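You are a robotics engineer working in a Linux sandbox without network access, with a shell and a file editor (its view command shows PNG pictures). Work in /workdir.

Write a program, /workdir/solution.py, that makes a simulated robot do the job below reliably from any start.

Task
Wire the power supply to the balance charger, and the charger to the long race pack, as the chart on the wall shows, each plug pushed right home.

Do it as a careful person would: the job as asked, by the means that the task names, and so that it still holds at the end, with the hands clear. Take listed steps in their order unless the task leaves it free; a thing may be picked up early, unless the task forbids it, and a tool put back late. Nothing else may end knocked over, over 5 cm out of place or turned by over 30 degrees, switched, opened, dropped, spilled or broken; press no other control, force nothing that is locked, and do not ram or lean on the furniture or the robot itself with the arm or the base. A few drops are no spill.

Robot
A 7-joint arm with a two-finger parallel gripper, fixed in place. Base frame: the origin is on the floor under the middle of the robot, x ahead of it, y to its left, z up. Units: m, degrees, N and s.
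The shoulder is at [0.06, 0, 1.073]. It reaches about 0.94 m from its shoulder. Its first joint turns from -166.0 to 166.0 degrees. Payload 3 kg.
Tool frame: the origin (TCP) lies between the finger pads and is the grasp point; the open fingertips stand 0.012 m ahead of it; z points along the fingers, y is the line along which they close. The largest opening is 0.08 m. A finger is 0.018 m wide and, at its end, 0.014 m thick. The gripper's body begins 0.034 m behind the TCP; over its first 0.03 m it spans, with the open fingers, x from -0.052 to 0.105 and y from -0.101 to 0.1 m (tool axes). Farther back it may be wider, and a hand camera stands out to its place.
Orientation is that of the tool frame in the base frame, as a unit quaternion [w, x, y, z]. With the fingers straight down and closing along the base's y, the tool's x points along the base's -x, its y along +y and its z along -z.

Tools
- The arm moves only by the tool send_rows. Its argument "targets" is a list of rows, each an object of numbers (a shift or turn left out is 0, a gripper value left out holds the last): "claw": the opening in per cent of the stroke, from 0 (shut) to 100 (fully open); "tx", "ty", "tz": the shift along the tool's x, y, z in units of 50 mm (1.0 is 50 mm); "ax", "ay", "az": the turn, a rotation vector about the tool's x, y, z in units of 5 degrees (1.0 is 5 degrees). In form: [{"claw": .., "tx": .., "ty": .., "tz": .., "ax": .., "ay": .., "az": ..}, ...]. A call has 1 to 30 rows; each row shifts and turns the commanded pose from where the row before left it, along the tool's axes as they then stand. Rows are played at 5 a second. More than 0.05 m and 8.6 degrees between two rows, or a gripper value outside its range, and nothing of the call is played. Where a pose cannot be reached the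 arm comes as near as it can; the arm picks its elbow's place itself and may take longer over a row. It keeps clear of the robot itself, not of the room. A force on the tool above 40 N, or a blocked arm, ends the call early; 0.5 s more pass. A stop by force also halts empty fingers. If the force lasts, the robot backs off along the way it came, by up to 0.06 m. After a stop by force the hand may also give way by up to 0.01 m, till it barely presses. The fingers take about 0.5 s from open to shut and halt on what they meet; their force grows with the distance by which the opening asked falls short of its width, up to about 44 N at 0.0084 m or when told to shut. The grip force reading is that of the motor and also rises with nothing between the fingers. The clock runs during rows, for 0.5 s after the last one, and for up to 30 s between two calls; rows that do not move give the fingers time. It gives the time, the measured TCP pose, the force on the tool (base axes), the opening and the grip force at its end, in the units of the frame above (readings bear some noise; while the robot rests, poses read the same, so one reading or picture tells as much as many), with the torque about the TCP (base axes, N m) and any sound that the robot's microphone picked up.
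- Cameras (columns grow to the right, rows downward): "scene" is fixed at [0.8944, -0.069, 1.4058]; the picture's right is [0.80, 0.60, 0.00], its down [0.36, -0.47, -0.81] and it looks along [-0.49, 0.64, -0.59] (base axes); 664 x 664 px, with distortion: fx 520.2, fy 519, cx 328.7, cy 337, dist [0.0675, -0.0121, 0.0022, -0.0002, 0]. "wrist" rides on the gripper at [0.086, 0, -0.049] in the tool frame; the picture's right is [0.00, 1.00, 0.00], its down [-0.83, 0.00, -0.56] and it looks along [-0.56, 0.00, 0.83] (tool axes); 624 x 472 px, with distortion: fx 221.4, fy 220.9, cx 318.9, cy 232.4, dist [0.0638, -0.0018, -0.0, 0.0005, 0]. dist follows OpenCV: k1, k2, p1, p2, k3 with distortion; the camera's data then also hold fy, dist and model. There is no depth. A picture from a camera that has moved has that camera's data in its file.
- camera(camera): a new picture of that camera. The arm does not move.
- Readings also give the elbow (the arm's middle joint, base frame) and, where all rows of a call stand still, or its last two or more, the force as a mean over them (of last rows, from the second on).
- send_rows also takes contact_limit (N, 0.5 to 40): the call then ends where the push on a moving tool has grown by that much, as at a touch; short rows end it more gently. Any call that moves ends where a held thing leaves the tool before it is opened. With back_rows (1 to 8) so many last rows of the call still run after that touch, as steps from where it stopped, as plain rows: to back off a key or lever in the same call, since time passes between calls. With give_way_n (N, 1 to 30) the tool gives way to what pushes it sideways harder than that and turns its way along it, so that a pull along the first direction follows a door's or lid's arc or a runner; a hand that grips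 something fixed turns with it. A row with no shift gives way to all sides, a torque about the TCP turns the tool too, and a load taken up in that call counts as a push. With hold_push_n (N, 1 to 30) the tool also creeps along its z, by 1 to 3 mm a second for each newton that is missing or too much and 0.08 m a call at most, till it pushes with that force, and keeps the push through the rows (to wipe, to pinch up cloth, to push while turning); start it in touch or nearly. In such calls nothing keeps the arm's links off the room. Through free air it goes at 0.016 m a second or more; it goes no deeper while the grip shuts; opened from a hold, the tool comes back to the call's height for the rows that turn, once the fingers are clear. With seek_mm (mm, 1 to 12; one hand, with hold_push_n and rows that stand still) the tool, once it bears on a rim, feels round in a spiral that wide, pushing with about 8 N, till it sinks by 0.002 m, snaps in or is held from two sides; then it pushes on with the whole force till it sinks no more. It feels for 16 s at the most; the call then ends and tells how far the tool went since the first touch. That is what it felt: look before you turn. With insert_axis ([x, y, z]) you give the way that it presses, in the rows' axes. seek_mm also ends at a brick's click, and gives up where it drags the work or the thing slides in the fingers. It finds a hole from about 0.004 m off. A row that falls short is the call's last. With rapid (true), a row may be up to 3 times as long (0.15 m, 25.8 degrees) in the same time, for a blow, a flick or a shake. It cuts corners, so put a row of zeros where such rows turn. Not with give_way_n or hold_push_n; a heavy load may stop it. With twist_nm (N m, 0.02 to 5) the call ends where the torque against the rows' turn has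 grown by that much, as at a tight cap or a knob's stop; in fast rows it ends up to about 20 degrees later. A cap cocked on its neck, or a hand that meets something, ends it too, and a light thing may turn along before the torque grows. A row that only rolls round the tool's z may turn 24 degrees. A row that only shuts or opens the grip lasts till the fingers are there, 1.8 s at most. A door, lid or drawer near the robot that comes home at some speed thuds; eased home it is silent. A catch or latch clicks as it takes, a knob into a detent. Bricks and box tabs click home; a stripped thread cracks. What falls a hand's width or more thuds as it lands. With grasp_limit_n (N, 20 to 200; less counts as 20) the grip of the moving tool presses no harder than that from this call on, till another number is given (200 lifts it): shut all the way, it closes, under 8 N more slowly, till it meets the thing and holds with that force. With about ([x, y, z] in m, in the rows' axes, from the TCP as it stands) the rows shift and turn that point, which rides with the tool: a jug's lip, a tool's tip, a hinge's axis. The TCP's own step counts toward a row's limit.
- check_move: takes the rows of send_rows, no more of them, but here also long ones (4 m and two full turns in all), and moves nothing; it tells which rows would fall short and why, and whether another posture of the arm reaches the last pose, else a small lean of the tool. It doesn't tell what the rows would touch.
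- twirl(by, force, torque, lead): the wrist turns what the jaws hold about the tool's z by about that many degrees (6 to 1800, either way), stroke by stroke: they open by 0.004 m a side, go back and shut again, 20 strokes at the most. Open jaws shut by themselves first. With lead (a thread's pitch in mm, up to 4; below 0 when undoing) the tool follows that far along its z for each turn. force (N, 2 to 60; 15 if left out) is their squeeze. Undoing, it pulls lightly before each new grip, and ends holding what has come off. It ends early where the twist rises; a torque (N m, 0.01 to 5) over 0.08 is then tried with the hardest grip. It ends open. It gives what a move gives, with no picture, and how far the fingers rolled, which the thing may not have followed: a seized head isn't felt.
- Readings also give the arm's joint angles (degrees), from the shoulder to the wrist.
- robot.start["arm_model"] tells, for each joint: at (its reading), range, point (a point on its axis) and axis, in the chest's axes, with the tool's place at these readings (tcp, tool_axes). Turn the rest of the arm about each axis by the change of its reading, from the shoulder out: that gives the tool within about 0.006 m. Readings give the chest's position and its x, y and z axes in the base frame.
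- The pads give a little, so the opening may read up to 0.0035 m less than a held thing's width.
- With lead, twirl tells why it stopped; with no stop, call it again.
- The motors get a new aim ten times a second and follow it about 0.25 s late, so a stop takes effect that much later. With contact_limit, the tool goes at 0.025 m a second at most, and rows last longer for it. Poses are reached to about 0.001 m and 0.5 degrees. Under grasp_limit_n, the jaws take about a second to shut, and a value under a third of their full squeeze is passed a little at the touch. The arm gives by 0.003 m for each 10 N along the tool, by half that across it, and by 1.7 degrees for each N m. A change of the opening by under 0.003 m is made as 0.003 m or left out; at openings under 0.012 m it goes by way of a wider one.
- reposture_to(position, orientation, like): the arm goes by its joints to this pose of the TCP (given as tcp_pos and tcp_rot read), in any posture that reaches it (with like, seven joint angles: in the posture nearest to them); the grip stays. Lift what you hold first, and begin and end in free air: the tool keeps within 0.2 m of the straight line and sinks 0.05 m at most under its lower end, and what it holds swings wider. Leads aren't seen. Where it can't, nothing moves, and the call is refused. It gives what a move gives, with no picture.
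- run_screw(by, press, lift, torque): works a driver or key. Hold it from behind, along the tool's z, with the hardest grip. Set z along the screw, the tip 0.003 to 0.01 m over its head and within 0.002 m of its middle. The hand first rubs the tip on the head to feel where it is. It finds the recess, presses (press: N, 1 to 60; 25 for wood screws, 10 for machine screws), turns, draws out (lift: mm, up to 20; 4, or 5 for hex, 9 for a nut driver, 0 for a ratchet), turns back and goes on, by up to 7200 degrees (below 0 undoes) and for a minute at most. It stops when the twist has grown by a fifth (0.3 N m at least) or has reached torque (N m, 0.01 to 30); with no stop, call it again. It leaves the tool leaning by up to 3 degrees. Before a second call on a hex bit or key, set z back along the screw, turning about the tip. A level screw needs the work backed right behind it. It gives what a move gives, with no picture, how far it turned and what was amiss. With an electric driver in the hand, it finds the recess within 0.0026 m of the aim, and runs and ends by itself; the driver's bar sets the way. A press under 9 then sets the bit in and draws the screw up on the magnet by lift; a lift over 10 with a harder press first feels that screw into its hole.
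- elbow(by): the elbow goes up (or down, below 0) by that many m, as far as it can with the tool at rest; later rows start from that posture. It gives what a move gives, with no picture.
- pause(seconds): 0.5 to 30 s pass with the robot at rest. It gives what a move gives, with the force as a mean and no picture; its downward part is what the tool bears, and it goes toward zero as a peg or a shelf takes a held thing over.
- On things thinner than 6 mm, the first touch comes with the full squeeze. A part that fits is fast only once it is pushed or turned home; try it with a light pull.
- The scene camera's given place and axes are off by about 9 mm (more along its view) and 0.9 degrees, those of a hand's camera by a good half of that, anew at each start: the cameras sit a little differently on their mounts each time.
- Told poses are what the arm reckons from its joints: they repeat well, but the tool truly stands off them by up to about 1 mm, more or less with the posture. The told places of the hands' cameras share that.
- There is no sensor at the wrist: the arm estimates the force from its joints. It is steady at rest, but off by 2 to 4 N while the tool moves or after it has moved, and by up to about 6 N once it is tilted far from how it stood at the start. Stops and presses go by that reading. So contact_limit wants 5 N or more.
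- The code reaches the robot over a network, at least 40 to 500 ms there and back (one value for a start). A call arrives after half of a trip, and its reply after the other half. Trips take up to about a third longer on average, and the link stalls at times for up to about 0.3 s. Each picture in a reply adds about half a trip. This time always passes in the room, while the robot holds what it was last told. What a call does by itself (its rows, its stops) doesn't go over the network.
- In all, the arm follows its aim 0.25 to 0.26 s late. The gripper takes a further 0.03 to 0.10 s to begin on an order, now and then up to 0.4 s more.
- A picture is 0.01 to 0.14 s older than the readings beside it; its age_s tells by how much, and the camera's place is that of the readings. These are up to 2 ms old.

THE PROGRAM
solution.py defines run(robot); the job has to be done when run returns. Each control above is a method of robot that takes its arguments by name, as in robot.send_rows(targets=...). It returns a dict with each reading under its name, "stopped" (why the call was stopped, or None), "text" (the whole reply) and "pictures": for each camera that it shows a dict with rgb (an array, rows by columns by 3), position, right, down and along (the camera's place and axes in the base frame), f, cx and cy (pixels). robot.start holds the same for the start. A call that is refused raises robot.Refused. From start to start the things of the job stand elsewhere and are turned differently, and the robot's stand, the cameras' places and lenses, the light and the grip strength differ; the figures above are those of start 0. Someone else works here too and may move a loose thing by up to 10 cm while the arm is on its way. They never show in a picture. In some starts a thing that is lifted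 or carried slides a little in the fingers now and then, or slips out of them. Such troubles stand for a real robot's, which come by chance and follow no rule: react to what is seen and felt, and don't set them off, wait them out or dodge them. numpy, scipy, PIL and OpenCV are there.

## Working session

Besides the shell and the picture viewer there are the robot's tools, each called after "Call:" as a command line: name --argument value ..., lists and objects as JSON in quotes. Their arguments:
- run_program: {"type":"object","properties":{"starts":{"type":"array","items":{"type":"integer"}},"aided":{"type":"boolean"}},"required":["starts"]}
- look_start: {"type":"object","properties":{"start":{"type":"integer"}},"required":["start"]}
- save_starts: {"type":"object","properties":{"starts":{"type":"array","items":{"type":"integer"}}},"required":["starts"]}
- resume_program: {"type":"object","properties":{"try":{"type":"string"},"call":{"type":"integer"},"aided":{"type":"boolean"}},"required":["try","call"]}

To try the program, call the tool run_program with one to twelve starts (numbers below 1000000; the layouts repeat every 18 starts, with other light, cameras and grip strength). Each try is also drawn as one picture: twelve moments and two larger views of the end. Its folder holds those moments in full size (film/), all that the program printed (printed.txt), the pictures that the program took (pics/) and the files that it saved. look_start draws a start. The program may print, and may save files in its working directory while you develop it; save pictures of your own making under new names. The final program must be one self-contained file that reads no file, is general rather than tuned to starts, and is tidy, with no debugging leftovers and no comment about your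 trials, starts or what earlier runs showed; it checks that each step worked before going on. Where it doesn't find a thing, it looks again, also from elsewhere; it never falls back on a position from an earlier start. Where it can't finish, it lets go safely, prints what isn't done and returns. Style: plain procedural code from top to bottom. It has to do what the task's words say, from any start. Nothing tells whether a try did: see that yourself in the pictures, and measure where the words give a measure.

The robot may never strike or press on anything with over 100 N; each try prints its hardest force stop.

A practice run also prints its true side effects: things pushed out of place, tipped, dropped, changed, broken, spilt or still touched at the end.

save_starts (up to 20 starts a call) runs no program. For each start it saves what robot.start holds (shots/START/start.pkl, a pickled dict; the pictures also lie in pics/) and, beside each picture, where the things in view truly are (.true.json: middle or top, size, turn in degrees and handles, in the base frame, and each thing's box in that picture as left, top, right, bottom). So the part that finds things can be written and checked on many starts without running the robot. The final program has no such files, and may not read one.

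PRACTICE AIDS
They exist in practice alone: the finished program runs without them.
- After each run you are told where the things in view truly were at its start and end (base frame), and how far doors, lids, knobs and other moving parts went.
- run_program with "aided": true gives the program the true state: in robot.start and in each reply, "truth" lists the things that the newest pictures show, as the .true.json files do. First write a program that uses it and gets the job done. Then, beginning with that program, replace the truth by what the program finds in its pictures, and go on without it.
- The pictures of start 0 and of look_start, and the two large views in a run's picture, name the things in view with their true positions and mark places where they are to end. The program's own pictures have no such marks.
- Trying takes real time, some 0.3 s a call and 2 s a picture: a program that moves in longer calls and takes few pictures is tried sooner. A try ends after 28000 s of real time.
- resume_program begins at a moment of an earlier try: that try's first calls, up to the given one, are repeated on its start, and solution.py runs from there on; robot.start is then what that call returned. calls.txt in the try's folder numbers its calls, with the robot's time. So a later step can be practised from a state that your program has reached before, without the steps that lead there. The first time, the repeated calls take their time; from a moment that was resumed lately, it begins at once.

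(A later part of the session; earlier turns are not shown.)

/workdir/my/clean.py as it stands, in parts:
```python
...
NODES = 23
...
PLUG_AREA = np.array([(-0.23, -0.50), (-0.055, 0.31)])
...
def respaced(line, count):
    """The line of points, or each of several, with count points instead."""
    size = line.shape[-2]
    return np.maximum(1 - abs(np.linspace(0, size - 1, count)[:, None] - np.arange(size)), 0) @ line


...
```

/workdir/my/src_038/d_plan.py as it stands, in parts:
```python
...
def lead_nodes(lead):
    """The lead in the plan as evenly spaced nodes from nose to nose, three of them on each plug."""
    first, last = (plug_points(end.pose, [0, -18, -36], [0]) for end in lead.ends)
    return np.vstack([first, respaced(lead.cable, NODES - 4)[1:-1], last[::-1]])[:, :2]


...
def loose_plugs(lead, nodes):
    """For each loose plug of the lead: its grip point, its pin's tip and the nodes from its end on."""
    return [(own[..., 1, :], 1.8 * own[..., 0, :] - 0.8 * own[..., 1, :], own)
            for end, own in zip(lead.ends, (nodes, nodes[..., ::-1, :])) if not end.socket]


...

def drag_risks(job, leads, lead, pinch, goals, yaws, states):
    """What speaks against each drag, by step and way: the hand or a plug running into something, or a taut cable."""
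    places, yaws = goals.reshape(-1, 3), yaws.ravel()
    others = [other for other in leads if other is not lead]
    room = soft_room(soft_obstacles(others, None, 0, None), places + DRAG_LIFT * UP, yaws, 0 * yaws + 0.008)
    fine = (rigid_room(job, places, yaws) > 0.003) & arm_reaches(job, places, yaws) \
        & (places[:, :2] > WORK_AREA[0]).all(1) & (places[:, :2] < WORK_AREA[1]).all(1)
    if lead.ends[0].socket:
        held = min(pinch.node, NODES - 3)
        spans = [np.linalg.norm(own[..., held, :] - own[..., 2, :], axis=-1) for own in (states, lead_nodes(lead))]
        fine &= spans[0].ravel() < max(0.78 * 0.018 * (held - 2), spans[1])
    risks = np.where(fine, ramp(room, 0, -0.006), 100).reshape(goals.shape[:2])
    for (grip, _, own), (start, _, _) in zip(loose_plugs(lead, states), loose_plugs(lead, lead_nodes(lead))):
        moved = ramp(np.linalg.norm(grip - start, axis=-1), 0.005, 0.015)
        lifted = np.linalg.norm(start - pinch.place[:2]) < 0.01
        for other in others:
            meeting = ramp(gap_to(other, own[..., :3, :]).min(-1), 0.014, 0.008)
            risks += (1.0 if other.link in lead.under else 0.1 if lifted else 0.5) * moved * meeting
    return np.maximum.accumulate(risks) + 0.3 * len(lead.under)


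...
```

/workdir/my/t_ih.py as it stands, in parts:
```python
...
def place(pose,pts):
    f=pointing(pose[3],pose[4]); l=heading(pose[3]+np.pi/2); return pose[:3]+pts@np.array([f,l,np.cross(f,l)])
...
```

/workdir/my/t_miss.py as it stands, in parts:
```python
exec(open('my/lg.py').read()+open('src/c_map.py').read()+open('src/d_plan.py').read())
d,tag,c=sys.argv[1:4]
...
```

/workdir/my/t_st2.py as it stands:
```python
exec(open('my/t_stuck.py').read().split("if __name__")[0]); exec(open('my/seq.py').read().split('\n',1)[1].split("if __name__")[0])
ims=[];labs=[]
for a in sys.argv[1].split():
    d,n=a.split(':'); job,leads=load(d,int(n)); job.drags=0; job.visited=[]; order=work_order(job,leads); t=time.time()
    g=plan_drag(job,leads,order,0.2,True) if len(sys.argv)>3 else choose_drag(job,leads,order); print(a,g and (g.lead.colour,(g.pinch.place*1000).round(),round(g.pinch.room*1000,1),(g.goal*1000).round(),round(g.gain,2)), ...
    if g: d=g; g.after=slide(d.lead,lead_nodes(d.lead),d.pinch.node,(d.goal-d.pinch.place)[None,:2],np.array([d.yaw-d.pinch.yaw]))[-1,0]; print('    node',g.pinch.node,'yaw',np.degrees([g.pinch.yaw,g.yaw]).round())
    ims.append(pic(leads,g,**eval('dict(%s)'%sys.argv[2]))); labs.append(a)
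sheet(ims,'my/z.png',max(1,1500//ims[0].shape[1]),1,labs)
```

```bash
cd /workdir; python3 - <<'EOF'
s=open('src/d_plan.py').read()
old='''def drag_risks(job, leads, lead, pinch, goals, yaws, states):
    """What speaks against each drag, by step and way: the hand or a plug running into something, or a taut cable."""
    places, yaws = goals.reshape(-1, 3), yaws.ravel()
'''
new='''def shove_to_edge(lead, others, retreat, states):
    """How far past their area each drag may sweep the plugs of other leads, towards the bench's edge.

    retreat is the hand's way back in each step. What lies on the lead rides along for half of it.
    """
    lines, worst = respaced(states, 2 * NODES)[..., None, :], 0 * retreat
    for other in others:
        for grip, tip, own in loose_plugs(other, lead_nodes(other)):
            touches = np.linalg.norm(lines - np.vstack([tip, own[:3]]), axis=-1).min((-2, -1)) < 0.01
            swept = np.maximum(np.maximum.accumulate(touches), 0.5 * (other.link in lead.under))
            worst = np.maximum(worst, np.cumsum(swept * retreat, axis=0) - max(grip[0] - PLUG_AREA[0, 0] + 0.01, 0))
    return worst


def drag_risks(job, leads, lead, pinch, goals, yaws, states):
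    """What speaks against each drag, by step and way: running into something, a taut cable, or a lead swept off."""
    places, yaws = goals.reshape(-1, 3), yaws.ravel()
'''
assert old in s; s=s.replace(old,new)
old='''    return np.maximum.accumulate(risks) + 0.3 * len(lead.under)
'''
new='''    retreat = np.maximum(-np.diff(goals[..., 0], axis=0, prepend=pinch.place[0]), 0)
    return np.maximum.accumulate(risks) + 0.3 * len(lead.under) + 80 * shove_to_edge(lead, others, retreat, states)
'''
assert old in s; s=s.replace(old,new)
open('src/d_plan.py','w').write(s)
EOF
python3 my/t_st2.py "038_start1033:5 038_start1013:5 038_start302:6 037_start241:5 028_start78:5 036_start216:4 035_start207:6 028_start82:6" "y0=0.2,y1=-0.56,S=490" | grep -v node
```

```text
038_start1033:5 ('white', array([-178., -279.,   14.]), np.float64(5.0), array([-212., -405.,   14.]), np.float64(1.82)) 8
038_start1013:5 ('white', array([-242., -225.,   14.]), np.float64(8.9), array([-270., -331.,   14.]), np.float64(0.47)) 8
038_start302:6 ('black', array([-230., -187.,   14.]), np.float64(8.2), array([-308., -167.,   14.]), np.float64(1.48)) 6
037_start241:5 ('white', array([-185., -287.,   14.]), np.float64(8.6), array([-221., -423.,   14.]), np.float64(1.8)) 8
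028_start78:5 ('black', array([-151.,   21.,   14.]), np.float64(1.6), array([-207.,   77.,   14.]), np.float64(2.05)) 10
036_start216:4 ('white', array([-242., -303.,   14.]), np.float64(10.8), array([-299., -247.,   14.]), np.float64(1.45)) 11
035_start207:6 ('white', array([-117., -271.,   14.]), np.float64(13.4), array([ -78., -416.,   14.]), np.float64(1.2)) 4
028_start82:6 ('red', array([-205.,  -19.,   14.]), np.float64(6.9), array([-252.,  -46.,   14.]), np.float64(1.25)) 10
```

View /workdir/my/z.png

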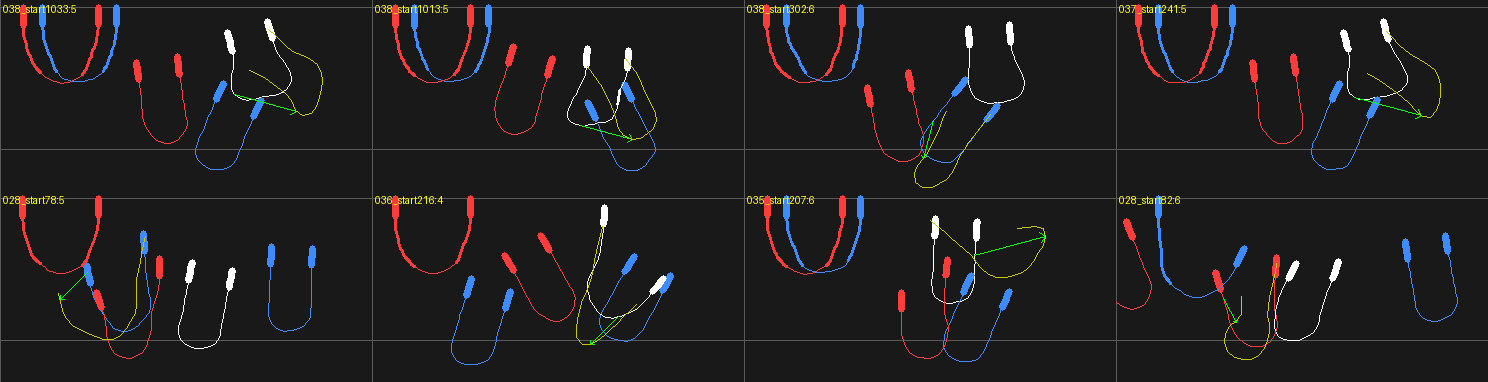

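```bash
cd /workdir && ls && ls src my | head -100 && wc -l src/*.py && cat my/mk.sh
```

```text
my
pics
runs
shots
solution.py
src
start0
my:
b_try.py
ba0.py
ba1.py
ba2.py
clean.py
design.py
e1.py
e2.py
e3.py
e4.py
e5.py
exp.py
exp2.py
first.pkl
geo.py
head0.py
ih.py
ihd.pkl
ihs0.pkl
ihs1.pkl
lay.py
lg.py
maps.pkl
mk.sh
moves.pkl
o.npy
o1.txt
o2.txt
replay.py
resume.py
sc0.pkl
sc1.pkl
scene0.png
scene1.png
scene2.png
seq.py
sheet.py
shove.pkl
show.py
slide.py
sol_030.py
src_027
src_030
src_032
src_036
src_038
src_old
t1.py
t2.py
t3.py
t_beg.py
t_catch.py
t_cross.py
t_face.py
t_first.py
t_ih.py
t_ih2.py
t_ih3.py
t_ih4.py
t_ih5.py
t_ih6.py
t_map.py
t_mem.py
t_miss.py
t_mv.py
t_plan.py
t_pz.py
t_re.py
t_sc.py
t_sh.py
t_shove.py
t_sim.py
t_slide.py
t_sp4.py
t_sp5.py
t_spot.py
t_spot2.py
t_spot3.py
t_st2.py
t_stuck.py
t_tr.py
t_under.py
z.png
z2.png

src:
a_base.py
b_survey.py
c_map.py
d_plan.py
e_act.py
x_aided.py
x_dev.py
y_fault.py
  265 src/a_base.py
  179 src/b_survey.py
  280 src/c_map.py
  362 src/d_plan.py
  275 src/e_act.py
   93 src/x_aided.py
   93 src/x_dev.py
   31 src/y_fault.py
 1578 total
cd /workdir; cat src/a_base.py src/b_survey.py src/c_map.py src/d_plan.py src/e_act.py > my/clean.py
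if [ "$1" = dev ]; then cat my/clean.py src/x_dev.py > solution.py; else cp my/clean.py solution.py; fi
python3 -c "import solution"
```

```bash
cd /workdir && cat src/a_base.py src/b_survey.py
```

```text
"""Wire the supply to the charger, and the charger to the pack, as the wall chart shows.

The hand camera measures the ten sockets and, with them, its own mounting. Before every move the
program maps the five leads anew. It drags a lead aside where one is in the way; else it takes the
plug that is due, looks at how it sits in the fingers, and pushes it into its socket until it snaps
home. Lengths are in m and angles in radians, unless other units are named.
"""
from contextlib import suppress
from itertools import combinations, permutations
from types import SimpleNamespace

import cv2
import numpy as np
from scipy import ndimage
from scipy.optimize import least_squares
from scipy.spatial import cKDTree
from scipy.spatial.transform import Rotation

UP = np.array([0.0, 0.0, 1.0])
SHOULDER = np.array([0.06, 0.0, 1.073])
WRIST_LENGTH = 0.207
WRIST_REACH = (0.27, 0.787)
BENCH_GUESS = 0.75
BENCH_DEPTH = 0.29
SOCKET_HEIGHT = 0.042
SOCKET_RADIUS = 0.009

# Along each face, from its first socket to the right: the sockets, and the ends of the housing.
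# "beside" is roughly how far that first socket lies from the charger's.
DEVICES = {
    "charger": dict(sockets={"IN +": (0.0, "red"), "IN -": (0.038, "black"), "OUT +": (0.106, "red"),
                             "OUT -": (0.144, "black"), "BAL": (0.182, "white")},
                    ends=(-0.021, 0.206), height=0.078, proud=0.0),
    "supply": dict(sockets={"+": (0.0, "red"), "-": (0.040, "black")},
                   ends=(-0.088, 0.069), height=0.084, proud=0.0, beside=-0.153),
    "pack": dict(sockets={"+": (0.0, "red"), "BAL": (0.045, "white"), "-": (0.090, "black")},
                 ends=(-0.032, 0.122), height=0.072, proud=0.006, beside=0.297),
}

# Places of the hand camera for the survey: along the faces, before them, height, swing and tilt in degrees.
SURVEY_VIEWS = ((0.37, 0.14, 0.17, -30, -15), (0.40, 0.10, 0.17, 80, 0), (0.34, 0.09, 0.13, 25, 30),
                (0.21, 0.10, 0.17, 85, 0), (0.14, 0.12, 0.17, -25, -15), (0.07, 0.12, 0.12, 10, 30),
                (0.02, 0.10, 0.17, -80, 0), (-0.09, 0.09, 0.15, -30, 25), (-0.19, 0.10, 0.17, -75, 0),
                (-0.15, 0.12, 0.17, 30, -12))

# The leads. A plug's pose is (x, y, z of its nose, where the pin begins; yaw; pitch).
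COLOURS = ("red", "black", "white")
PIN_LENGTH = {"red": 0.015, "black": 0.015, "white": 0.009}
PLUG_LENGTH = 0.036
PLUG_AXIS = 0.0055
CABLE_LENGTHS = (0.305, 0.35)
CABLE_STEP = 0.007
NODES = 23
GRIP_NODES = (1, NODES - 2)
SLIDE_STEPS = 16

# The map of the bench, in the bench's frame.
MAP_CORNER = np.array([-0.39, -0.555, -0.005])
MAP_CELL = np.array([0.0015, 0.0015, 0.0035])
MAP_SHAPE = (310, 630, 24)
MAP_VIEWS = ((-0.13, 0.20), (-0.25, 0.21), (-0.25, 0.06), (-0.13, 0.00), (-0.25, -0.10), (-0.13, -0.17),
             (-0.25, -0.27), (-0.13, -0.36), (-0.25, -0.43))

# The wiring of the chart, in two stages: the sockets that each lead joins, the left one first.
STAGES = (((("supply", "+"), ("charger", "IN +")), (("supply", "-"), ("charger", "IN -"))),
          ((("charger", "OUT +"), ("pack", "+")), (("charger", "BAL"), ("pack", "BAL")),
           (("charger", "OUT -"), ("pack", "-"))))
LINKS = STAGES[0] + STAGES[1]

# Handling: the tilt of the fingers, heights of the tool point, where the hand may work and where plugs should lie.
TILT = np.radians(8)
GRIP_HEIGHT = 0.0145
CARRY_HEIGHT = 0.074
DRAG_LIFT = 0.012
CLEAR_HEIGHT = 0.115
WORK_AREA = np.array([(-0.34, -0.50), (-0.04, 0.31)])
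PLUG_AREA = np.array([(-0.23, -0.50), (-0.055, 0.31)])
BENCH_RIGHT_END = -0.575
PARKING_PLACE = np.array([-0.13, -0.12, 0.33])

# The drags that are weighed, in whole or in part: length; direction and turn of the hand in degrees.
DRAG_WAYS = [(0.16, angle, 0) for angle in range(0, 360, 15)] \
    + [(0.08, angle, turn) for angle in range(0, 360, 30) for turn in (-90, 90)]


class GiveUp(Exception):
    """The job cannot be carried on safely."""


# ---------------------------------------------------------------- geometry

def heading(angle):
    return np.array([np.cos(angle), np.sin(angle), 0.0])


def wrap(angle):
    return (angle + np.pi) % (2 * np.pi) - np.pi


def ramp(value, low, high):
    """0 at low, 1 at high, and straight in between."""
    return np.clip((value - low) / (high - low), 0, 1)


def respaced(line, count):
    """The line of points, or each of several, with count points instead."""
    size = line.shape[-2]
    return np.maximum(1 - abs(np.linspace(0, size - 1, count)[:, None] - np.arange(size)), 0) @ line


def rectangle_gap(along, across, back, front, half_width):
    """Distance from a rectangle in the plan; negative inside it."""
    along, across = np.maximum(back - along, along - front), abs(across) - half_width
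    return np.hypot(np.maximum(along, 0), np.maximum(across, 0)) + np.minimum(np.maximum(along, across), 0)


def hand_axes(yaw, tilt=TILT):
    """Tool axes with the fingers down, the camera behind them and the tips tilted forward by tilt."""
    level = np.column_stack([-heading(yaw), heading(yaw + np.pi / 2), -UP])
    return level @ Rotation.from_rotvec([0, -tilt, 0]).as_matrix()


# ---------------------------------------------------------------- moving

def tool_pose(job):
    """The measured pose of the tool in job.frame, the frame that all poses and views are kept in."""
    w, x, y, z = job.reading["tcp_rot"]
    origin, axes = job.frame
    return (job.reading["tcp_pos"] - origin) @ axes, axes.T @ Rotation.from_quat([x, y, z, w]).as_matrix()


def from_shoulder(job, places):
    """The level offsets of these places from the shoulder."""
    return (places + (job.frame[0] - SHOULDER) @ job.frame[1]) * (1, 1, 0)


def rows_between(start, end, step, turn=np.radians(8)):
    """Rows that lead straight from one pose (position, axes) to another."""
    (p0, r0), (p1, r1) = start, end
    spin = Rotation.from_matrix(r0.T @ r1).as_rotvec()
    count = max(1, int(np.ceil(max(np.linalg.norm(p1 - p0) / step, np.linalg.norm(spin) / turn))))
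    rows = []
    for i in range(count):
        axes = r0 @ Rotation.from_rotvec(spin * i / count).as_matrix()
        values = np.r_[axes.T @ (p1 - p0) / 0.05, np.degrees(spin) / 5] / count
        rows.append(dict(zip(("tx", "ty", "tz", "ax", "ay", "az"), map(float, values))))
    return rows


def listen(job, reply):
    """Count the snaps of plugs that go home, and note the pop of one that comes out."""
    sounds = " ".join(line for line in reply["text"].split("\n") if line.startswith("heard"))
    job.snaps += "snap" in sounds
    if "pop" in sounds:
        job.popped, job.felt = True, set()
    return reply


def send(job, rows, **limits):
    """Play rows; False if a force ended them early or the arm fell short."""
    for i in range(0, len(rows), 30):
        job.reading = listen(job, job.robot.send_rows(targets=rows[i:i + 30], **limits))
        if job.reading["stopped"] or "out of reach" in job.reading["text"]:
            job.aim = tool_pose(job)
            return False
    return True


def travel(job, poses, step=0.04, opening=None, **limits):
    """Move through the poses and come to rest. False if the last one was not reached."""
    rows = []
    for start, end in zip([job.aim] + poses[:-1], poses):
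        rows += rows_between(start, end, step)
    if opening is not None:
        rows[0]["claw"] = float(100 * opening / 0.08)
    if not send(job, rows + [dict(tx=0.0)], **limits):
        return False
    reached = np.linalg.norm(tool_pose(job)[0] - poses[-1][0]) < 0.006
    job.aim = poses[-1] if reached else tool_pose(job)
    return reached


def move(job, position, axes=None, **options):
    return travel(job, [(np.array(position, float), job.aim[1] if axes is None else axes)], **options)


def untwist(job):
    """Bring the raised arm back to its usual posture if the wrist has turned over, as it may close to the stand."""
    origin, axes = job.frame
    orientation = np.roll(Rotation.from_matrix(axes @ hand_axes(0)).as_quat(), 1).tolist()
    for x, z in ((-0.13, 0.26), (-0.17, 0.22), (-0.10, 0.32), (-0.15, 0.36), (-0.12, 0.2), (-0.2, 0.3)):
        joints = job.reading["joint angles"]
        if abs(joints[4]) < 60 and joints[5] > 0:
            return
        place = origin + axes @ (x, job.aim[0][1], z)
        azimuth, yaw = np.degrees([np.arctan2(place[1], place[0]), np.arctan2(axes[1, 0], axes[0, 0])])
        with suppress(job.robot.Refused):
            job.reading = listen(job, job.robot.reposture_to(position=place.tolist(), orientation=orientation,
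                                                             like=[azimuth, -20, 0, 150, 0, 45, azimuth - yaw]))
            job.aim = tool_pose(job)


def set_opening(job, opening):
    """Open or shut the fingers; a second time if a force has halted them."""
    rows = [dict(claw=float(100 * opening / 0.08)), dict(tx=0.0), dict(tx=0.0)]
    if not send(job, rows):
        send(job, rows)


# ---------------------------------------------------------------- cameras

def as_view(picture):
    return SimpleNamespace(
        rgb=np.asarray(picture["rgb"]), position=np.array(picture["position"], float),
        axes=np.column_stack([picture["right"], picture["down"], picture["along"]]),
        focal=np.array([picture["f"], picture.get("fy", picture["f"])], float),
        centre=np.array([picture["cx"], picture["cy"]], float),
        dist=np.array(picture.get("dist", np.zeros(5)), float))


def remounted(view, mount):
    """The view with the camera shifted by mount[:3] and turned by mount[3:] in its own axes."""
    return SimpleNamespace(**{**vars(view), "position": view.position + view.axes @ mount[:3],
                              "axes": view.axes @ Rotation.from_rotvec(mount[3:]).as_matrix()})


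def take_picture(job, camera="wrist"):
    view = as_view(listen(job, job.robot.camera(camera=camera))["pictures"][camera])
    origin, axes = job.frame
    view.position, view.axes = (view.position - origin) @ axes, axes.T @ view.axes
    return view


def project(view, points):
    """Pixels of points; those behind the camera or far outside its field land off the picture."""
    local = (points - view.position) @ view.axes
    depth = np.maximum(local[..., 2], 1e-6)
    x, y = np.clip(local[..., 0] / depth, -2.5, 2.5), np.clip(local[..., 1] / depth, -2.5, 2.5)
    k1, k2, p1, p2, k3 = view.dist
    r2 = x * x + y * y
    bounded = np.minimum(r2, 4.0)
    gain = 1 + bounded * (k1 + bounded * (k2 + bounded * k3))
    bent = np.stack([x * gain + 2 * p1 * x * y + p2 * (r2 + 2 * x * x),
                     y * gain + 2 * p2 * x * y + p1 * (r2 + 2 * y * y)], -1)
    return np.where(local[..., 2:] > 1e-3, bent * view.focal + view.centre, -1000.0)


def sample(image, pixels, outside=0):
    pixels = pixels.astype(np.float32)
    return cv2.remap(image, pixels[..., 0], pixels[..., 1], cv2.INTER_LINEAR, borderValue=(outside,) * 4)


def plane_grid(origin, along_columns, along_rows, columns, rows):
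    i, j = np.meshgrid(np.arange(columns), np.arange(rows))
    return origin + i[..., None] * along_columns + j[..., None] * along_rows


def camera_pose(job, place, yaw, tilt):
    """The tool pose that puts the hand camera at place, or as near to it as the arm reaches."""
    axes = hand_axes(yaw, tilt)
    position = place - axes @ np.array([0.086, 0.0, -0.049])
    wrist = from_shoulder(job, position - WRIST_LENGTH * axes[:, 2])
    return position - wrist * max(1 - WRIST_REACH[1] / np.linalg.norm(wrist), 0), axes


# ---------------------------------------------------------------- finding the sockets

def spot_charger(view):
    """Roughly the charger's face, from how display and lettering lie in its teal top; or None."""
    cell, (left, right) = 0.004, DEVICES["charger"]["ends"]
    along, depth = np.meshgrid(np.arange(left, right, cell), np.arange(-0.02, 0.111, cell))
    pattern = np.float32(depth > 0)
    pattern[(abs(along - 0.056) < 0.042) & (abs(depth - 0.057) < 0.016)] = 0
    pattern[(abs(along - 0.095) < 0.070) & (abs(depth - 0.025) < 0.014)] = 0.2
    red, green, blue = np.moveaxis(view.rgb.astype(np.float32), -1, 0)
    teal = ramp((np.minimum(green, blue) - red) / (green + red + 20), 0.12, 0.26)
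    best, least = None, 0.13
    for yaw in np.radians(np.arange(-180, 180, 4)):
        across, inward = heading(yaw - np.pi / 2), heading(yaw)
        corner = 0.3 * inward - 0.9 * across + (BENCH_GUESS + DEVICES["charger"]["height"]) * UP
        grid = plane_grid(corner, cell * across, cell * inward, 450, 200)
        misfit = cv2.matchTemplate(sample(teal, project(view, grid)), pattern, cv2.TM_SQDIFF) / pattern.size
        if misfit.min() < least:
            least = misfit.min()
            x, y, _ = grid[np.unravel_index(misfit.argmin(), misfit.shape)] - left * across + 0.02 * inward
            best = np.array([x, y, BENCH_GUESS + SOCKET_HEIGHT, yaw])
    return best


def pictures_of_room(job):
    """The first pictures, and then, one by one, new ones for which the hand swings round from where it stood."""
    first = np.arctan2(job.aim[0][1], job.aim[0][0])
    for camera in ("scene", "wrist"):
        yield as_view(job.robot.start["pictures"][camera])
    for swing in np.radians([0, -25, -50, 0, 25, 50]):
        move(job, 0.47 * heading(first + swing) + (BENCH_GUESS + 0.35) * UP, hand_axes(first + swing, 0), opening=0.08)
        for camera in ("scene", "wrist"):
            yield take_picture(job, camera)


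def socket_place(face, offset):
    """face is (x, y, z of the first socket, yaw of the way in)."""
    return face[:3] + offset * heading(face[3] - np.pi / 2)


def socket_match(view, middle, yaw, colour, half_width, half_height, cell):
    """How well each point of a patch of the face round middle looks like a socket, and the points."""
    margin = round((0.0065 if colour == "white" else SOCKET_RADIUS + 0.002) / cell)
    radius = np.hypot(*np.mgrid[-margin:margin + 1, -margin:margin + 1]) * cell
    hole, collar, rim = (np.clip((radius - r) / max(0.0008, 2 * cell) + 0.5, 0, 1)
                         for r in (0.002, 0.0029, SOCKET_RADIUS))
    pattern = {"red": collar - rim, "black": rim + 0.3 * (hole - collar), "white": hole}[colour]
    columns, rows = round(half_width / cell) + margin, round(half_height / cell) + margin
    right, down = cell * heading(yaw - np.pi / 2), -cell * UP
    grid = plane_grid(middle - columns * right - rows * down, right, down, 2 * columns + 1, 2 * rows + 1)
    patch = sample(view.rgb.astype(np.float32), project(view, grid))
    channel = patch[..., 0] - patch[..., 1] if colour == "red" else patch[..., 1]
    score = cv2.matchTemplate(np.ascontiguousarray(channel), pattern.astype(np.float32), cv2.TM_CCOEFF_NORMED)
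    redness = cv2.blur((patch[..., 0] - patch[..., 1]) / (patch[..., 0] + patch[..., 1] + 1), (margin, margin))
    inner = (slice(margin, -margin),) * 2
    return np.where((redness[inner] > 0.2) == (colour == "red"), score, 0), grid[inner]


def spot_face(view, name, guess):
    """The score and place of the face near guess whose red and black sockets are spaced as this device's."""
    sockets = [s for s in DEVICES[name]["sockets"].values() if s[1] != "white"]
    span = sockets[-1][0]
    found = {}
    for colour in ("red", "black"):
        score, grid = socket_match(view, socket_place(guess, span / 2), guess[3], colour,
                                   span / 2 + 0.06, 0.035, 0.0007)
        peaks = (score > 0.55) & (score == ndimage.maximum_filter(score, 13))
        rays = grid[peaks] - view.position
        found[colour] = view.position + rays * (guess[2] - view.position[2]) / rays[:, 2:], score[peaks]
    best, most = None, 0.0
    for first in found["red"][0]:
        for last in found["black"][0]:
            yaw = np.arctan2(*(last - first)[1::-1]) + np.pi / 2
            scale = np.linalg.norm(last - first) / span
            if abs(scale - 1) > 0.2 or abs(wrap(yaw - guess[3])) > np.radians(25):
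                continue
            face = np.append(first, guess[3] + wrap(yaw - guess[3]))
            scores = [found[colour][1][np.linalg.norm(found[colour][0] - socket_place(face, offset * scale), axis=1)
                                       < 0.005].max(initial=0) for offset, colour in sockets]
            if min(scores) > 0 and sum(scores) > most:
                best, most = face, sum(scores)
    return most, best


def socket_pixel(view, place, yaw, colour, reach):
    """The pixel of the socket's middle, sought within reach of place; None if it is not clearly seen."""
    score, grid = socket_match(view, place, yaw, colour, reach, reach, 0.00025)
    j, i = np.unravel_index(score.argmax(), score.shape)
    if score[j, i] < 0.8 or not (0 < j < len(score) - 1 and 0 < i < len(score) - 1):
        return None
    middle = grid[j, i].copy()
    for before, after, stride in ((score[j, i - 1], score[j, i + 1], grid[j, i + 1] - grid[j, i]),
                                  (score[j - 1, i], score[j + 1, i], grid[j + 1, i] - grid[j, i])):
        middle += stride * 0.5 * (before - after) / (before - 2 * score[j, i] + after - 1e-9)
    return project(view, middle)


def adjust(job, views, reach):
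    """Fit the faces and the camera's mounting to the sockets seen. Gives the good sightings per device."""
    names = list(job.faces)
    sightings = []
    for view in views:
        seen = remounted(view, job.mount)
        for name, face in job.faces.items():
            for offset, colour in DEVICES[name]["sockets"].values():
                place = socket_place(face, offset)
                distance = np.linalg.norm(place - seen.position)
                if distance < 0.28 and (place - seen.position) @ heading(face[3]) > 0.4 * distance:
                    pixel = socket_pixel(seen, place, face[3], colour, reach)
                    if pixel is not None:
                        sightings.append((name, view, offset, pixel))
    start = np.concatenate([job.mount] + [job.faces[name] for name in names])

    def misfit(values):
        faces = dict(zip(names, values[6:].reshape(-1, 4)))
        pixels = [project(remounted(view, values[:6]), socket_place(faces[name], offset)) - pixel
                  for name, view, offset, pixel in sightings]
        return np.concatenate(pixels + [values[:3] * 40, values[3:6] * 20, values[6:] - start[6:],
                                        np.diff(values[8::4]) * 1000, np.diff(values[9::4]) * 100])

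    fit = least_squares(misfit, start, loss="soft_l1", f_scale=0.6, x_scale=0.002)
    job.mount = fit.x[:6]
    job.faces = dict(zip(names, fit.x[6:].reshape(-1, 4)))
    errors = np.linalg.norm(fit.fun[:2 * len(sightings)].reshape(-1, 2), axis=1)
    return {name: sum(s[0] == name and error < 1.5 for s, error in zip(sightings, errors)) for name in names}


def view_face(job, face, along, before, height, swing, tilt):
    """A picture from a place given relative to a face's first socket; swing and tilt in degrees."""
    place = socket_place(face, along) - before * heading(face[3]) + (height - SOCKET_HEIGHT) * UP
    position, axes = camera_pose(job, place, face[3] + np.radians(swing), np.radians(tilt))
    above = np.append(position[:2], max(position[2], job.aim[0][2]))
    travel(job, [(above, axes), (position, axes)], opening=0.012)
    return take_picture(job)


def find_face(job, views, name, guess):
    """Look for this device's face near guess, from several places if need be. False if it isn't found."""
    middle = max(offset for offset, _ in DEVICES[name]["sockets"].values()) / 2
    for shift, before, height in ((0, 0.13, 0.15), (0, 0.17, 0.18), (-0.04, 0.15, 0.16), (0.04, 0.15, 0.16)):
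        near = np.append(socket_place(guess, shift), guess[3])
        view = view_face(job, near, middle, before, height, 0, 15)
        _, face = max((spot_face(remounted(view, job.mount), name, near + np.append(depth * heading(near[3]), 0))
                       for depth in (0, -0.02, 0.02, -0.04, 0.04)), key=lambda found: found[0])
        if face is not None:
            job.faces[name] = face
            views.append(view)
            adjust(job, views, 0.006)
            return True
    return False


def survey(job):
    """Measure the faces and how the hand camera sits, and change to the bench's frame.

    That frame lies on the bench under the charger's first socket, with x into the sockets.
    """
    views = []
    if not any(guess is not None and find_face(job, views, "charger", guess)
               for guess in map(spot_charger, pictures_of_room(job))):
        raise GiveUp("the charger was not found")
    for name in ("supply", "pack"):
        first = job.faces["charger"]
        if not find_face(job, views, name, np.append(socket_place(first, DEVICES[name]["beside"]), first[3])):
            raise GiveUp(f"the {name} was not found")
    for higher in (0.0, 0.02):
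        for along, before, height, swing, tilt in SURVEY_VIEWS:
            views.append(view_face(job, job.faces["charger"], along, before, height + higher, swing, tilt))
            adjust(job, views, 0.01)
        counts = adjust(job, views, 0.003)
        if all(counts[name] >= 2.5 * len(device["sockets"]) for name, device in DEVICES.items()):
            break
    else:
        raise GiveUp("the sockets could not be measured")
    first = job.faces["charger"]
    origin, axes = first[:3] - SOCKET_HEIGHT * UP, Rotation.from_rotvec(first[3] * UP).as_matrix()
    job.frame = origin, axes
    job.aim = (job.aim[0] - origin) @ axes, axes.T @ job.aim[1]
    job.faces = {name: np.append((face[:3] - origin) @ axes, face[3] - first[3]) for name, face in job.faces.items()}
```

```bash
cd /workdir && cat src/c_map.py
```

```text
# ---------------------------------------------------------------- mapping the leads

def hand_mask(view, tool, opening):
    """1 where the hand hides the picture."""
    mask = np.zeros(view.rgb.shape[:2], np.uint8)
    half = opening / 2
    outlines = [[(x, y, z) for x in (-0.011, 0.011) for y, z in
                 ((half + 0.016, 0.014), (-half - 0.016, 0.014), (half + 0.034, -0.036), (-half - 0.034, -0.036))],
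                [(x, y, -0.032) for x in (-0.036, 0.034) for y in np.linspace(-0.11, 0.11, 9)]]
    for outline in outlines:
        pixels = project(view, tool[0] + np.array(outline) @ tool[1].T)
        cv2.fillConvexPoly(mask, cv2.convexHull(np.vstack([pixels, pixels + (0, 400)]).astype(np.int32)), 1)
    return mask


def colour_scores(view, window):
    """Per pixel, how much it looks like red, black or white lead, or like a pin, against its surroundings."""
    rgb = cv2.GaussianBlur(view.rgb, (0, 0), 0.5)
    around = cv2.medianBlur(rgb, window) + np.float32(6)
    grey = np.median(around[::4, ::4][:len(around) // 8].reshape(-1, 3), axis=0)
    lift = np.log((rgb + np.float32(6)) / around)
    red, green, blue = np.moveaxis(np.log(rgb * (grey.mean() / grey) + 20), -1, 0)
    redness, yellowness = red - green, green - blue
    plain = ramp(np.maximum(redness, yellowness), 0.3, 0.18)
    dark = ramp(-lift[..., 1], 0.25, 0.75)
    return np.dstack([ramp(redness - 1.2 * np.maximum(yellowness, 0), 0.2, 0.5),
                      np.minimum(ndimage.grey_closing(dark, 7), 3 * dark) * plain,
                      ramp(lift[..., 0] + 0.5 * (lift[..., 0] - lift[..., 2]), 0.06, 0.2) * plain,
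                      ramp(yellowness, 0.1, 0.32) * ramp(redness - yellowness, 0.1, -0.1)]).astype(np.float32)


def build_map(job, views):
    """For every cell above the bench, how well all views agree on each colour of lead, and on a pin."""
    columns, rows, layers = MAP_SHAPE
    total = np.full((layers, rows, columns, 4), 0.3 * np.log(0.2), np.float32)
    weight = np.full_like(total, 0.3)
    x, y = (MAP_CORNER[i] + MAP_CELL[i] * np.arange(MAP_SHAPE[i], dtype=np.float32) for i in (0, 1))
    for view in views:
        scores = colour_scores(view, 2 * int(4.5 / view.position[2]) + 1)
        hidden = np.dstack([np.delete(scores[..., :3], i, -1).max(-1) for i in range(3)] + [0 * view.hidden])
        trust = ((1 - 0.8 * hidden) * (1 - view.hidden[..., None])).astype(np.float32)
        matrix = np.array([[view.focal[0], 0, view.centre[0]], [0, view.focal[1], view.centre[1]], [0, 0, 1]])
        images = [cv2.undistort(image, matrix, view.dist) for image in (trust * np.log(0.06 + scores), trust)]
        near = np.minimum(1, 0.07 / ((x - view.position[0]) ** 2 + (y[:, None] - view.position[1]) ** 2
                                     + view.position[2] ** 2))[..., None].astype(np.float32) ** 2
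        for k in range(layers):
            corner = MAP_CORNER + k * MAP_CELL[2] * UP - view.position
            warp = matrix @ view.axes.T @ np.column_stack([np.diag(MAP_CELL)[:, :2], corner])
            for target, image in zip((total, weight), images):
                target[k] += near * cv2.warpPerspective(image, warp, (columns, rows),
                                                        flags=cv2.INTER_LINEAR | cv2.WARP_INVERSE_MAP)
    volume = np.exp(np.divide(total, weight, out=total), out=total)
    for front, right, left, _ in device_boxes(job):
        volume[:, np.searchsorted(y, right):np.searchsorted(y, left), np.searchsorted(x, front):] = 0
    return dict(zip(COLOURS + ("pin",), volume.transpose(3, 2, 1, 0)))


def device_boxes(job):
    """Each housing as (x of its front, y of its right end, y of its left end, height)."""
    return [(job.faces[name][0] - device["proud"], job.faces[name][1] - device["ends"][1],
             job.faces[name][1] - device["ends"][0], device["height"]) for name, device in DEVICES.items()]


def map_values(volume, points):
    cells = np.moveaxis((points - MAP_CORNER) / MAP_CELL, -1, 0)
    return ndimage.map_coordinates(volume, cells, order=1, cval=0.15)


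def pointing(yaw, pitch):
    return np.stack([np.cos(yaw) * np.cos(pitch), np.sin(yaw) * np.cos(pitch), np.sin(pitch)], -1)


def plug_points(poses, along, across):
    """Points of a lattice, given in mm, on each of the plug poses."""
    along, across = (0.001 * grid.reshape(-1, 1) for grid in np.meshgrid(along, across))
    yaw, pitch = poses[..., 3, None], poses[..., 4, None]
    return poses[..., None, :3] + along * pointing(yaw, pitch) + across * pointing(yaw + np.pi / 2, 0 * yaw)


def plug_score(volumes, colour, poses):
    """About 1 where a pose fits the body, the pin and the first bit of cable of a loose plug."""
    def mean(name, along, across):
        return map_values(volumes[name], plug_points(poses, along, across)).mean(-1)

    pin = np.linspace(2, 1000 * PIN_LENGTH[colour] - 2, 5)
    body = np.linspace(-25, -1.5, 7)
    brass = mean("pin", pin, [0]) - mean("pin", pin, [-5, 5])
    return (0.5 * (mean(colour, body, [-4, 0, 4]) - 0.7 * mean(colour, body[1:], [-9, 9]))
            + 0.15 * (mean(colour, [-1.5], [-3, 0, 3]) - mean(colour, [2.5, 5], [-3, 0, 3]))
            + 0.15 * (mean(colour, [-32, -36, -40], [0]) - mean(colour, [-36, -40], [-7, 7]))
            + 0.3 * brass - 0.2 * ramp(brass, 0.15, 0)
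            - 2.0 * abs(poses[..., 2] - PLUG_AXIS) - 0.15 * abs(poses[..., 4]))


def fit_plug(volumes, colour, pose):
    """The best pose near this one, and its score."""
    steps = np.stack(np.meshgrid(*[[0, -1, 1]] * 5), -1).reshape(-1, 5) * (0.002, 0.002, 0.002, 0.08, 0.08)
    for scale in (1, 1, 0.7, 0.5, 0.35, 0.25, 0.15):
        poses = pose + scale * steps
        scores = plug_score(volumes, colour, poses)
        pose = poses[scores.argmax()]
    return pose, scores.max()


def find_plugs(volumes, colour):
    """Poses and scores of what may be loose plugs, the best first."""
    yaw, ahead = (grid.ravel() for grid in np.meshgrid(np.radians(np.arange(0, 360, 10)), np.arange(3, 28, 4) / 1000))
    guesses = []
    for layer, count in ((3, 40), (5, 16), (7, 12), (9, 12), (11, 12)):
        thick = ndimage.uniform_filter(volumes[colour][..., layer], 7)
        thick[ndimage.maximum_filter(volumes["pin"][..., layer], 41) < 0.25] *= 0.7
        cells = np.argwhere((thick > 0.35) & (thick == ndimage.maximum_filter(thick, 9)))
        for i, j in cells[np.argsort(-thick[tuple(cells.T)])[:count]]:
            noses = MAP_CORNER + MAP_CELL * (i, j, layer) + ahead[:, None] * pointing(yaw, 0 * yaw)
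            poses = np.column_stack([noses, yaw, 0 * yaw])
            scores = plug_score(volumes, colour, poses)
            guesses.append((poses[scores.argmax()], scores.max()))
    fits = [fit_plug(volumes, colour, pose) for pose, _ in sorted(guesses, key=lambda guess: -guess[1])[:24]]
    plugs = []
    for pose, score in sorted(fits, key=lambda fit: -fit[1]):
        middles = [plug_points(other, [-15], [0])[0] for other in [pose] + [plug[0] for plug in plugs]]
        if all(np.linalg.norm(middles[0] - other) > 0.011 for other in middles[1:]):
            plugs.append((pose, score))
    return plugs


def trace_cable(volume, pose, others):
    """Follow the cable out of a plug by beam search. Gives (cost, points) of the best way to each other plug."""
    bend, dip = (grid.ravel() for grid in np.meshgrid(np.radians([0, -7, 7, -15, 15, -28, 28]),
                                                      np.radians([0, -10, 10])))
    rears = np.array([plug_points(other, [-1000 * PLUG_LENGTH], [0])[0] for other in others])
    points = plug_points(pose, [-1000 * PLUG_LENGTH], [0])
    yaw, pitch, cost = np.array([pose[3] + np.pi]), np.array([-pose[4]]), np.zeros(1)
    history = [(points, None)]
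    ways = [(np.inf, None)] * len(others)
    shortest, longest = CABLE_LENGTHS
    for step in range(1, round(longest / CABLE_STEP) + 1):
        parent = np.repeat(np.arange(len(cost)), len(bend))
        yaw, pitch = (yaw[:, None] + bend).ravel(), np.clip(0.9 * pitch[:, None] + dip, -1.1, 1.1).ravel()
        points = points[parent] + CABLE_STEP * pointing(yaw, pitch)
        points[:, 2] = np.maximum(points[:, 2], np.where(points[:, 0] > -BENCH_DEPTH, 0.002, -0.005))
        side = 0.006 * pointing(yaw + np.pi / 2, 0 * yaw)
        ridge = map_values(volume, points) - 0.25 * sum(map_values(volume, points + n * side) for n in (-1, 1))
        cost = (cost[:, None] + 1.5 * bend ** 2 + 2.0 * dip ** 2).ravel() + 1 - np.sqrt(np.clip(ridge, 0, 1)) \
            + 2.0 * abs(points[:, 2])
        gaps = np.linalg.norm(points[:, None] - rears, axis=2)
        length = step * CABLE_STEP
        order = np.argsort(cost + 100 * np.maximum(gaps.min(1) + length - longest, 0))[:4000]
        cells = np.round(np.column_stack([points[order] / (0.002, 0.002, 0.003), yaw[order] / 0.2]))
        keep = order[np.sort(np.unique(cells @ (1e9, 1e6, 1e3, 1), return_index=True)[1])[:500]]
        points, yaw, pitch, cost, gaps = points[keep], yaw[keep], pitch[keep], cost[keep], gaps[keep]
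        history.append((points, parent[keep]))
        if length < shortest:
            continue
        if cost.min() > min(way[0] for way in ways) + 6:
            break
        for n, other in enumerate(others):
            totals = cost + (gaps[:, n] / 0.005) ** 2 + 2 * wrap(yaw - other[3]) ** 2
            index, way = totals.argmin(), []
            if totals[index] < ways[n][0]:
                for layer, parents in history[::-1]:
                    way.append(layer[index])
                    index = 0 if parents is None else parents[index]
                ways[n] = totals.min(), np.array(way[::-1])
    return ways


def socket_colour(socket):
    return DEVICES[socket[0]]["sockets"][socket[1]][1]


def seated_pose(job, socket):
    """The pose of a plug that is home in this socket."""
    return np.append(socket_place(job.faces[socket[0]], DEVICES[socket[0]]["sockets"][socket[1]][0]), (0, 0))


def join_ends(volume, ends, count):
    """The likeliest count leads between these plugs that leave no seated plug out; or none."""
    lost = [(np.inf, None)] * len(ends)
    ways = [trace_cable(volume, end.pose, [other.pose for other in ends if other is not end])
            if n < 2 * count or end.score > 0.4 else lost for n, end in enumerate(ends)]
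    leads = []
    for i, j in combinations(range(len(ends)), 2):
        (there, forth), (back, reverse) = ways[i][j - 1], ways[j][i]
        cost = min(there, back) + 25 * (max(0.55 - ends[i].score, 0) + max(0.55 - ends[j].score, 0))
        sockets = ends[i].socket, ends[j].socket
        if sockets in LINKS or cost < 40 and None in sockets:
            leads.append(SimpleNamespace(ends=[ends[i], ends[j]], cost=cost,
                                         cable=forth if there < back else reverse[::-1]))
    seated = {id(end) for end in ends if end.socket}
    sets = [(chosen, {id(end) for lead in chosen for end in lead.ends}) for chosen in combinations(leads, count)]
    return list(min((chosen for chosen, used in sets if len(used) == 2 * count and used >= seated),
                    key=lambda chosen: sum(lead.cost for lead in chosen), default=[]))


def find_leads(job, volumes, colour):
    """The leads of one colour, each with the link that it serves; free ones take the links from left to right."""
    leads, ends, links, taken = [], [], [], []
    for link in (link for link in LINKS if socket_colour(link[0]) == colour):
        seated = [SimpleNamespace(pose=seated_pose(job, socket), socket=socket, score=0.6)
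                  for socket in link if socket in job.seated]
        taken += [plug_points(end.pose, [-15], [0]) for end in seated]
        if len(seated) == 2:
            leads += join_ends(volumes[colour], seated, 1)
        else:
            ends += seated
            links.append(link)
    if links:
        loose = [SimpleNamespace(pose=pose, socket=None, score=score) for pose, score in find_plugs(volumes, colour)
                 if score > 0.25 and all(np.linalg.norm(plug_points(pose, [-15], [0]) - at) > 0.018 for at in taken)]
        ends = (ends + loose)[:2 * len(links) + 2]
        leads += join_ends(volumes[colour], ends, len(links)) if len(ends) >= 2 * len(links) else []
    unbegun = [link for link in links if job.seated.isdisjoint(link)]
    for lead in sorted(leads, key=lambda lead: -lead.cable[:, 1].mean()):
        lead.colour, socket = colour, lead.ends[0].socket
        lead.link = next(link for link in LINKS if socket in link) if socket else unbegun.pop(0)
    return leads


def lead_line(lead, index=0):
    """The lead as points from the nose of this plug to the nose of the other."""
    first, last = (plug_points(end.pose, -np.arange(0, 35, 7), [0]) for end in lead.ends)
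    line = np.vstack([first, lead.cable, last[::-1]])
    return line[::-1] if index else line


def lies_under(volumes, lead, other):
    """Whether the other lead passes over this one: at some crossing it is the higher and the better seen."""
    own, theirs = respaced(lead_line(lead), 400), respaced(lead_line(other), 400)
    gaps, nearest = cKDTree(theirs[:, :2]).query(own[:, :2])
    crossings, count = ndimage.label(gaps < 0.002)
    seen, better = (values / np.median(values) for values in
                    (map_values(volumes[lead.colour], own), map_values(volumes[other.colour], theirs)))
    excess = (theirs[nearest, 2] - own[:, 2]) / 0.012 + better[nearest] - seen
    return any(excess[crossings == n + 1].mean() > 0 for n in range(count))


def hand_view(job):
    """A picture of the hand camera, with its true mounting and with what the hand hides marked."""
    view = remounted(take_picture(job), job.mount)
    view.hidden = hand_mask(view, tool_pose(job), job.reading["grip_width"])
    return view


def look_over_bench(job, shift):
    """Take pictures from all the map's views, moved by shift, and build the map from them."""
    places = [np.append(place, 0) + shift for place in MAP_VIEWS]
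    views = []
    for place in places if job.aim[0][1] > -0.1 else places[::-1]:
        for _ in range(2):
            untwist(job)
            if move(job, *camera_pose(job, place, 0, np.radians(-15)), opening=0.012):
                break
        views.append(hand_view(job))
    return build_map(job, views)


def map_leads(job):
    """Find all five leads, looking again from other places if one is missing.

    A seated plug that the map shows only faintly is felt for, the more readily after a pop.
    """
    for shift in ((0, 0, 0.22), (-0.02, -0.05, 0.20), (0.03, 0.04, 0.25), (0, 0, 0.18), (-0.04, 0.02, 0.23)):
        volumes = look_over_bench(job, shift)
        bodies = {socket: plug_points(seated_pose(job, socket), range(-34, -13, 4), [0]) for socket in job.seated}
        faint = [socket for socket in sorted(job.seated - job.felt)
                 if map_values(volumes[socket_colour(socket)], bodies[socket]).mean() < (0.5 if job.popped else 0.2)]
        job.popped = False
        for socket in faint:
            feel_for_plug(job, socket)
        leads = [] if faint else [lead for colour in COLOURS for lead in find_leads(job, volumes, colour)]
        if len(leads) == len(LINKS):
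            for lead in leads:
                lead.under = {other.link for other in leads if other is not lead and lies_under(volumes, lead, other)}
            for lead in leads:
                lead.hooked = {other.link for other in leads if other.link in lead.under and lead.link in other.under}
            return leads
    raise GiveUp("not all leads were found")
```

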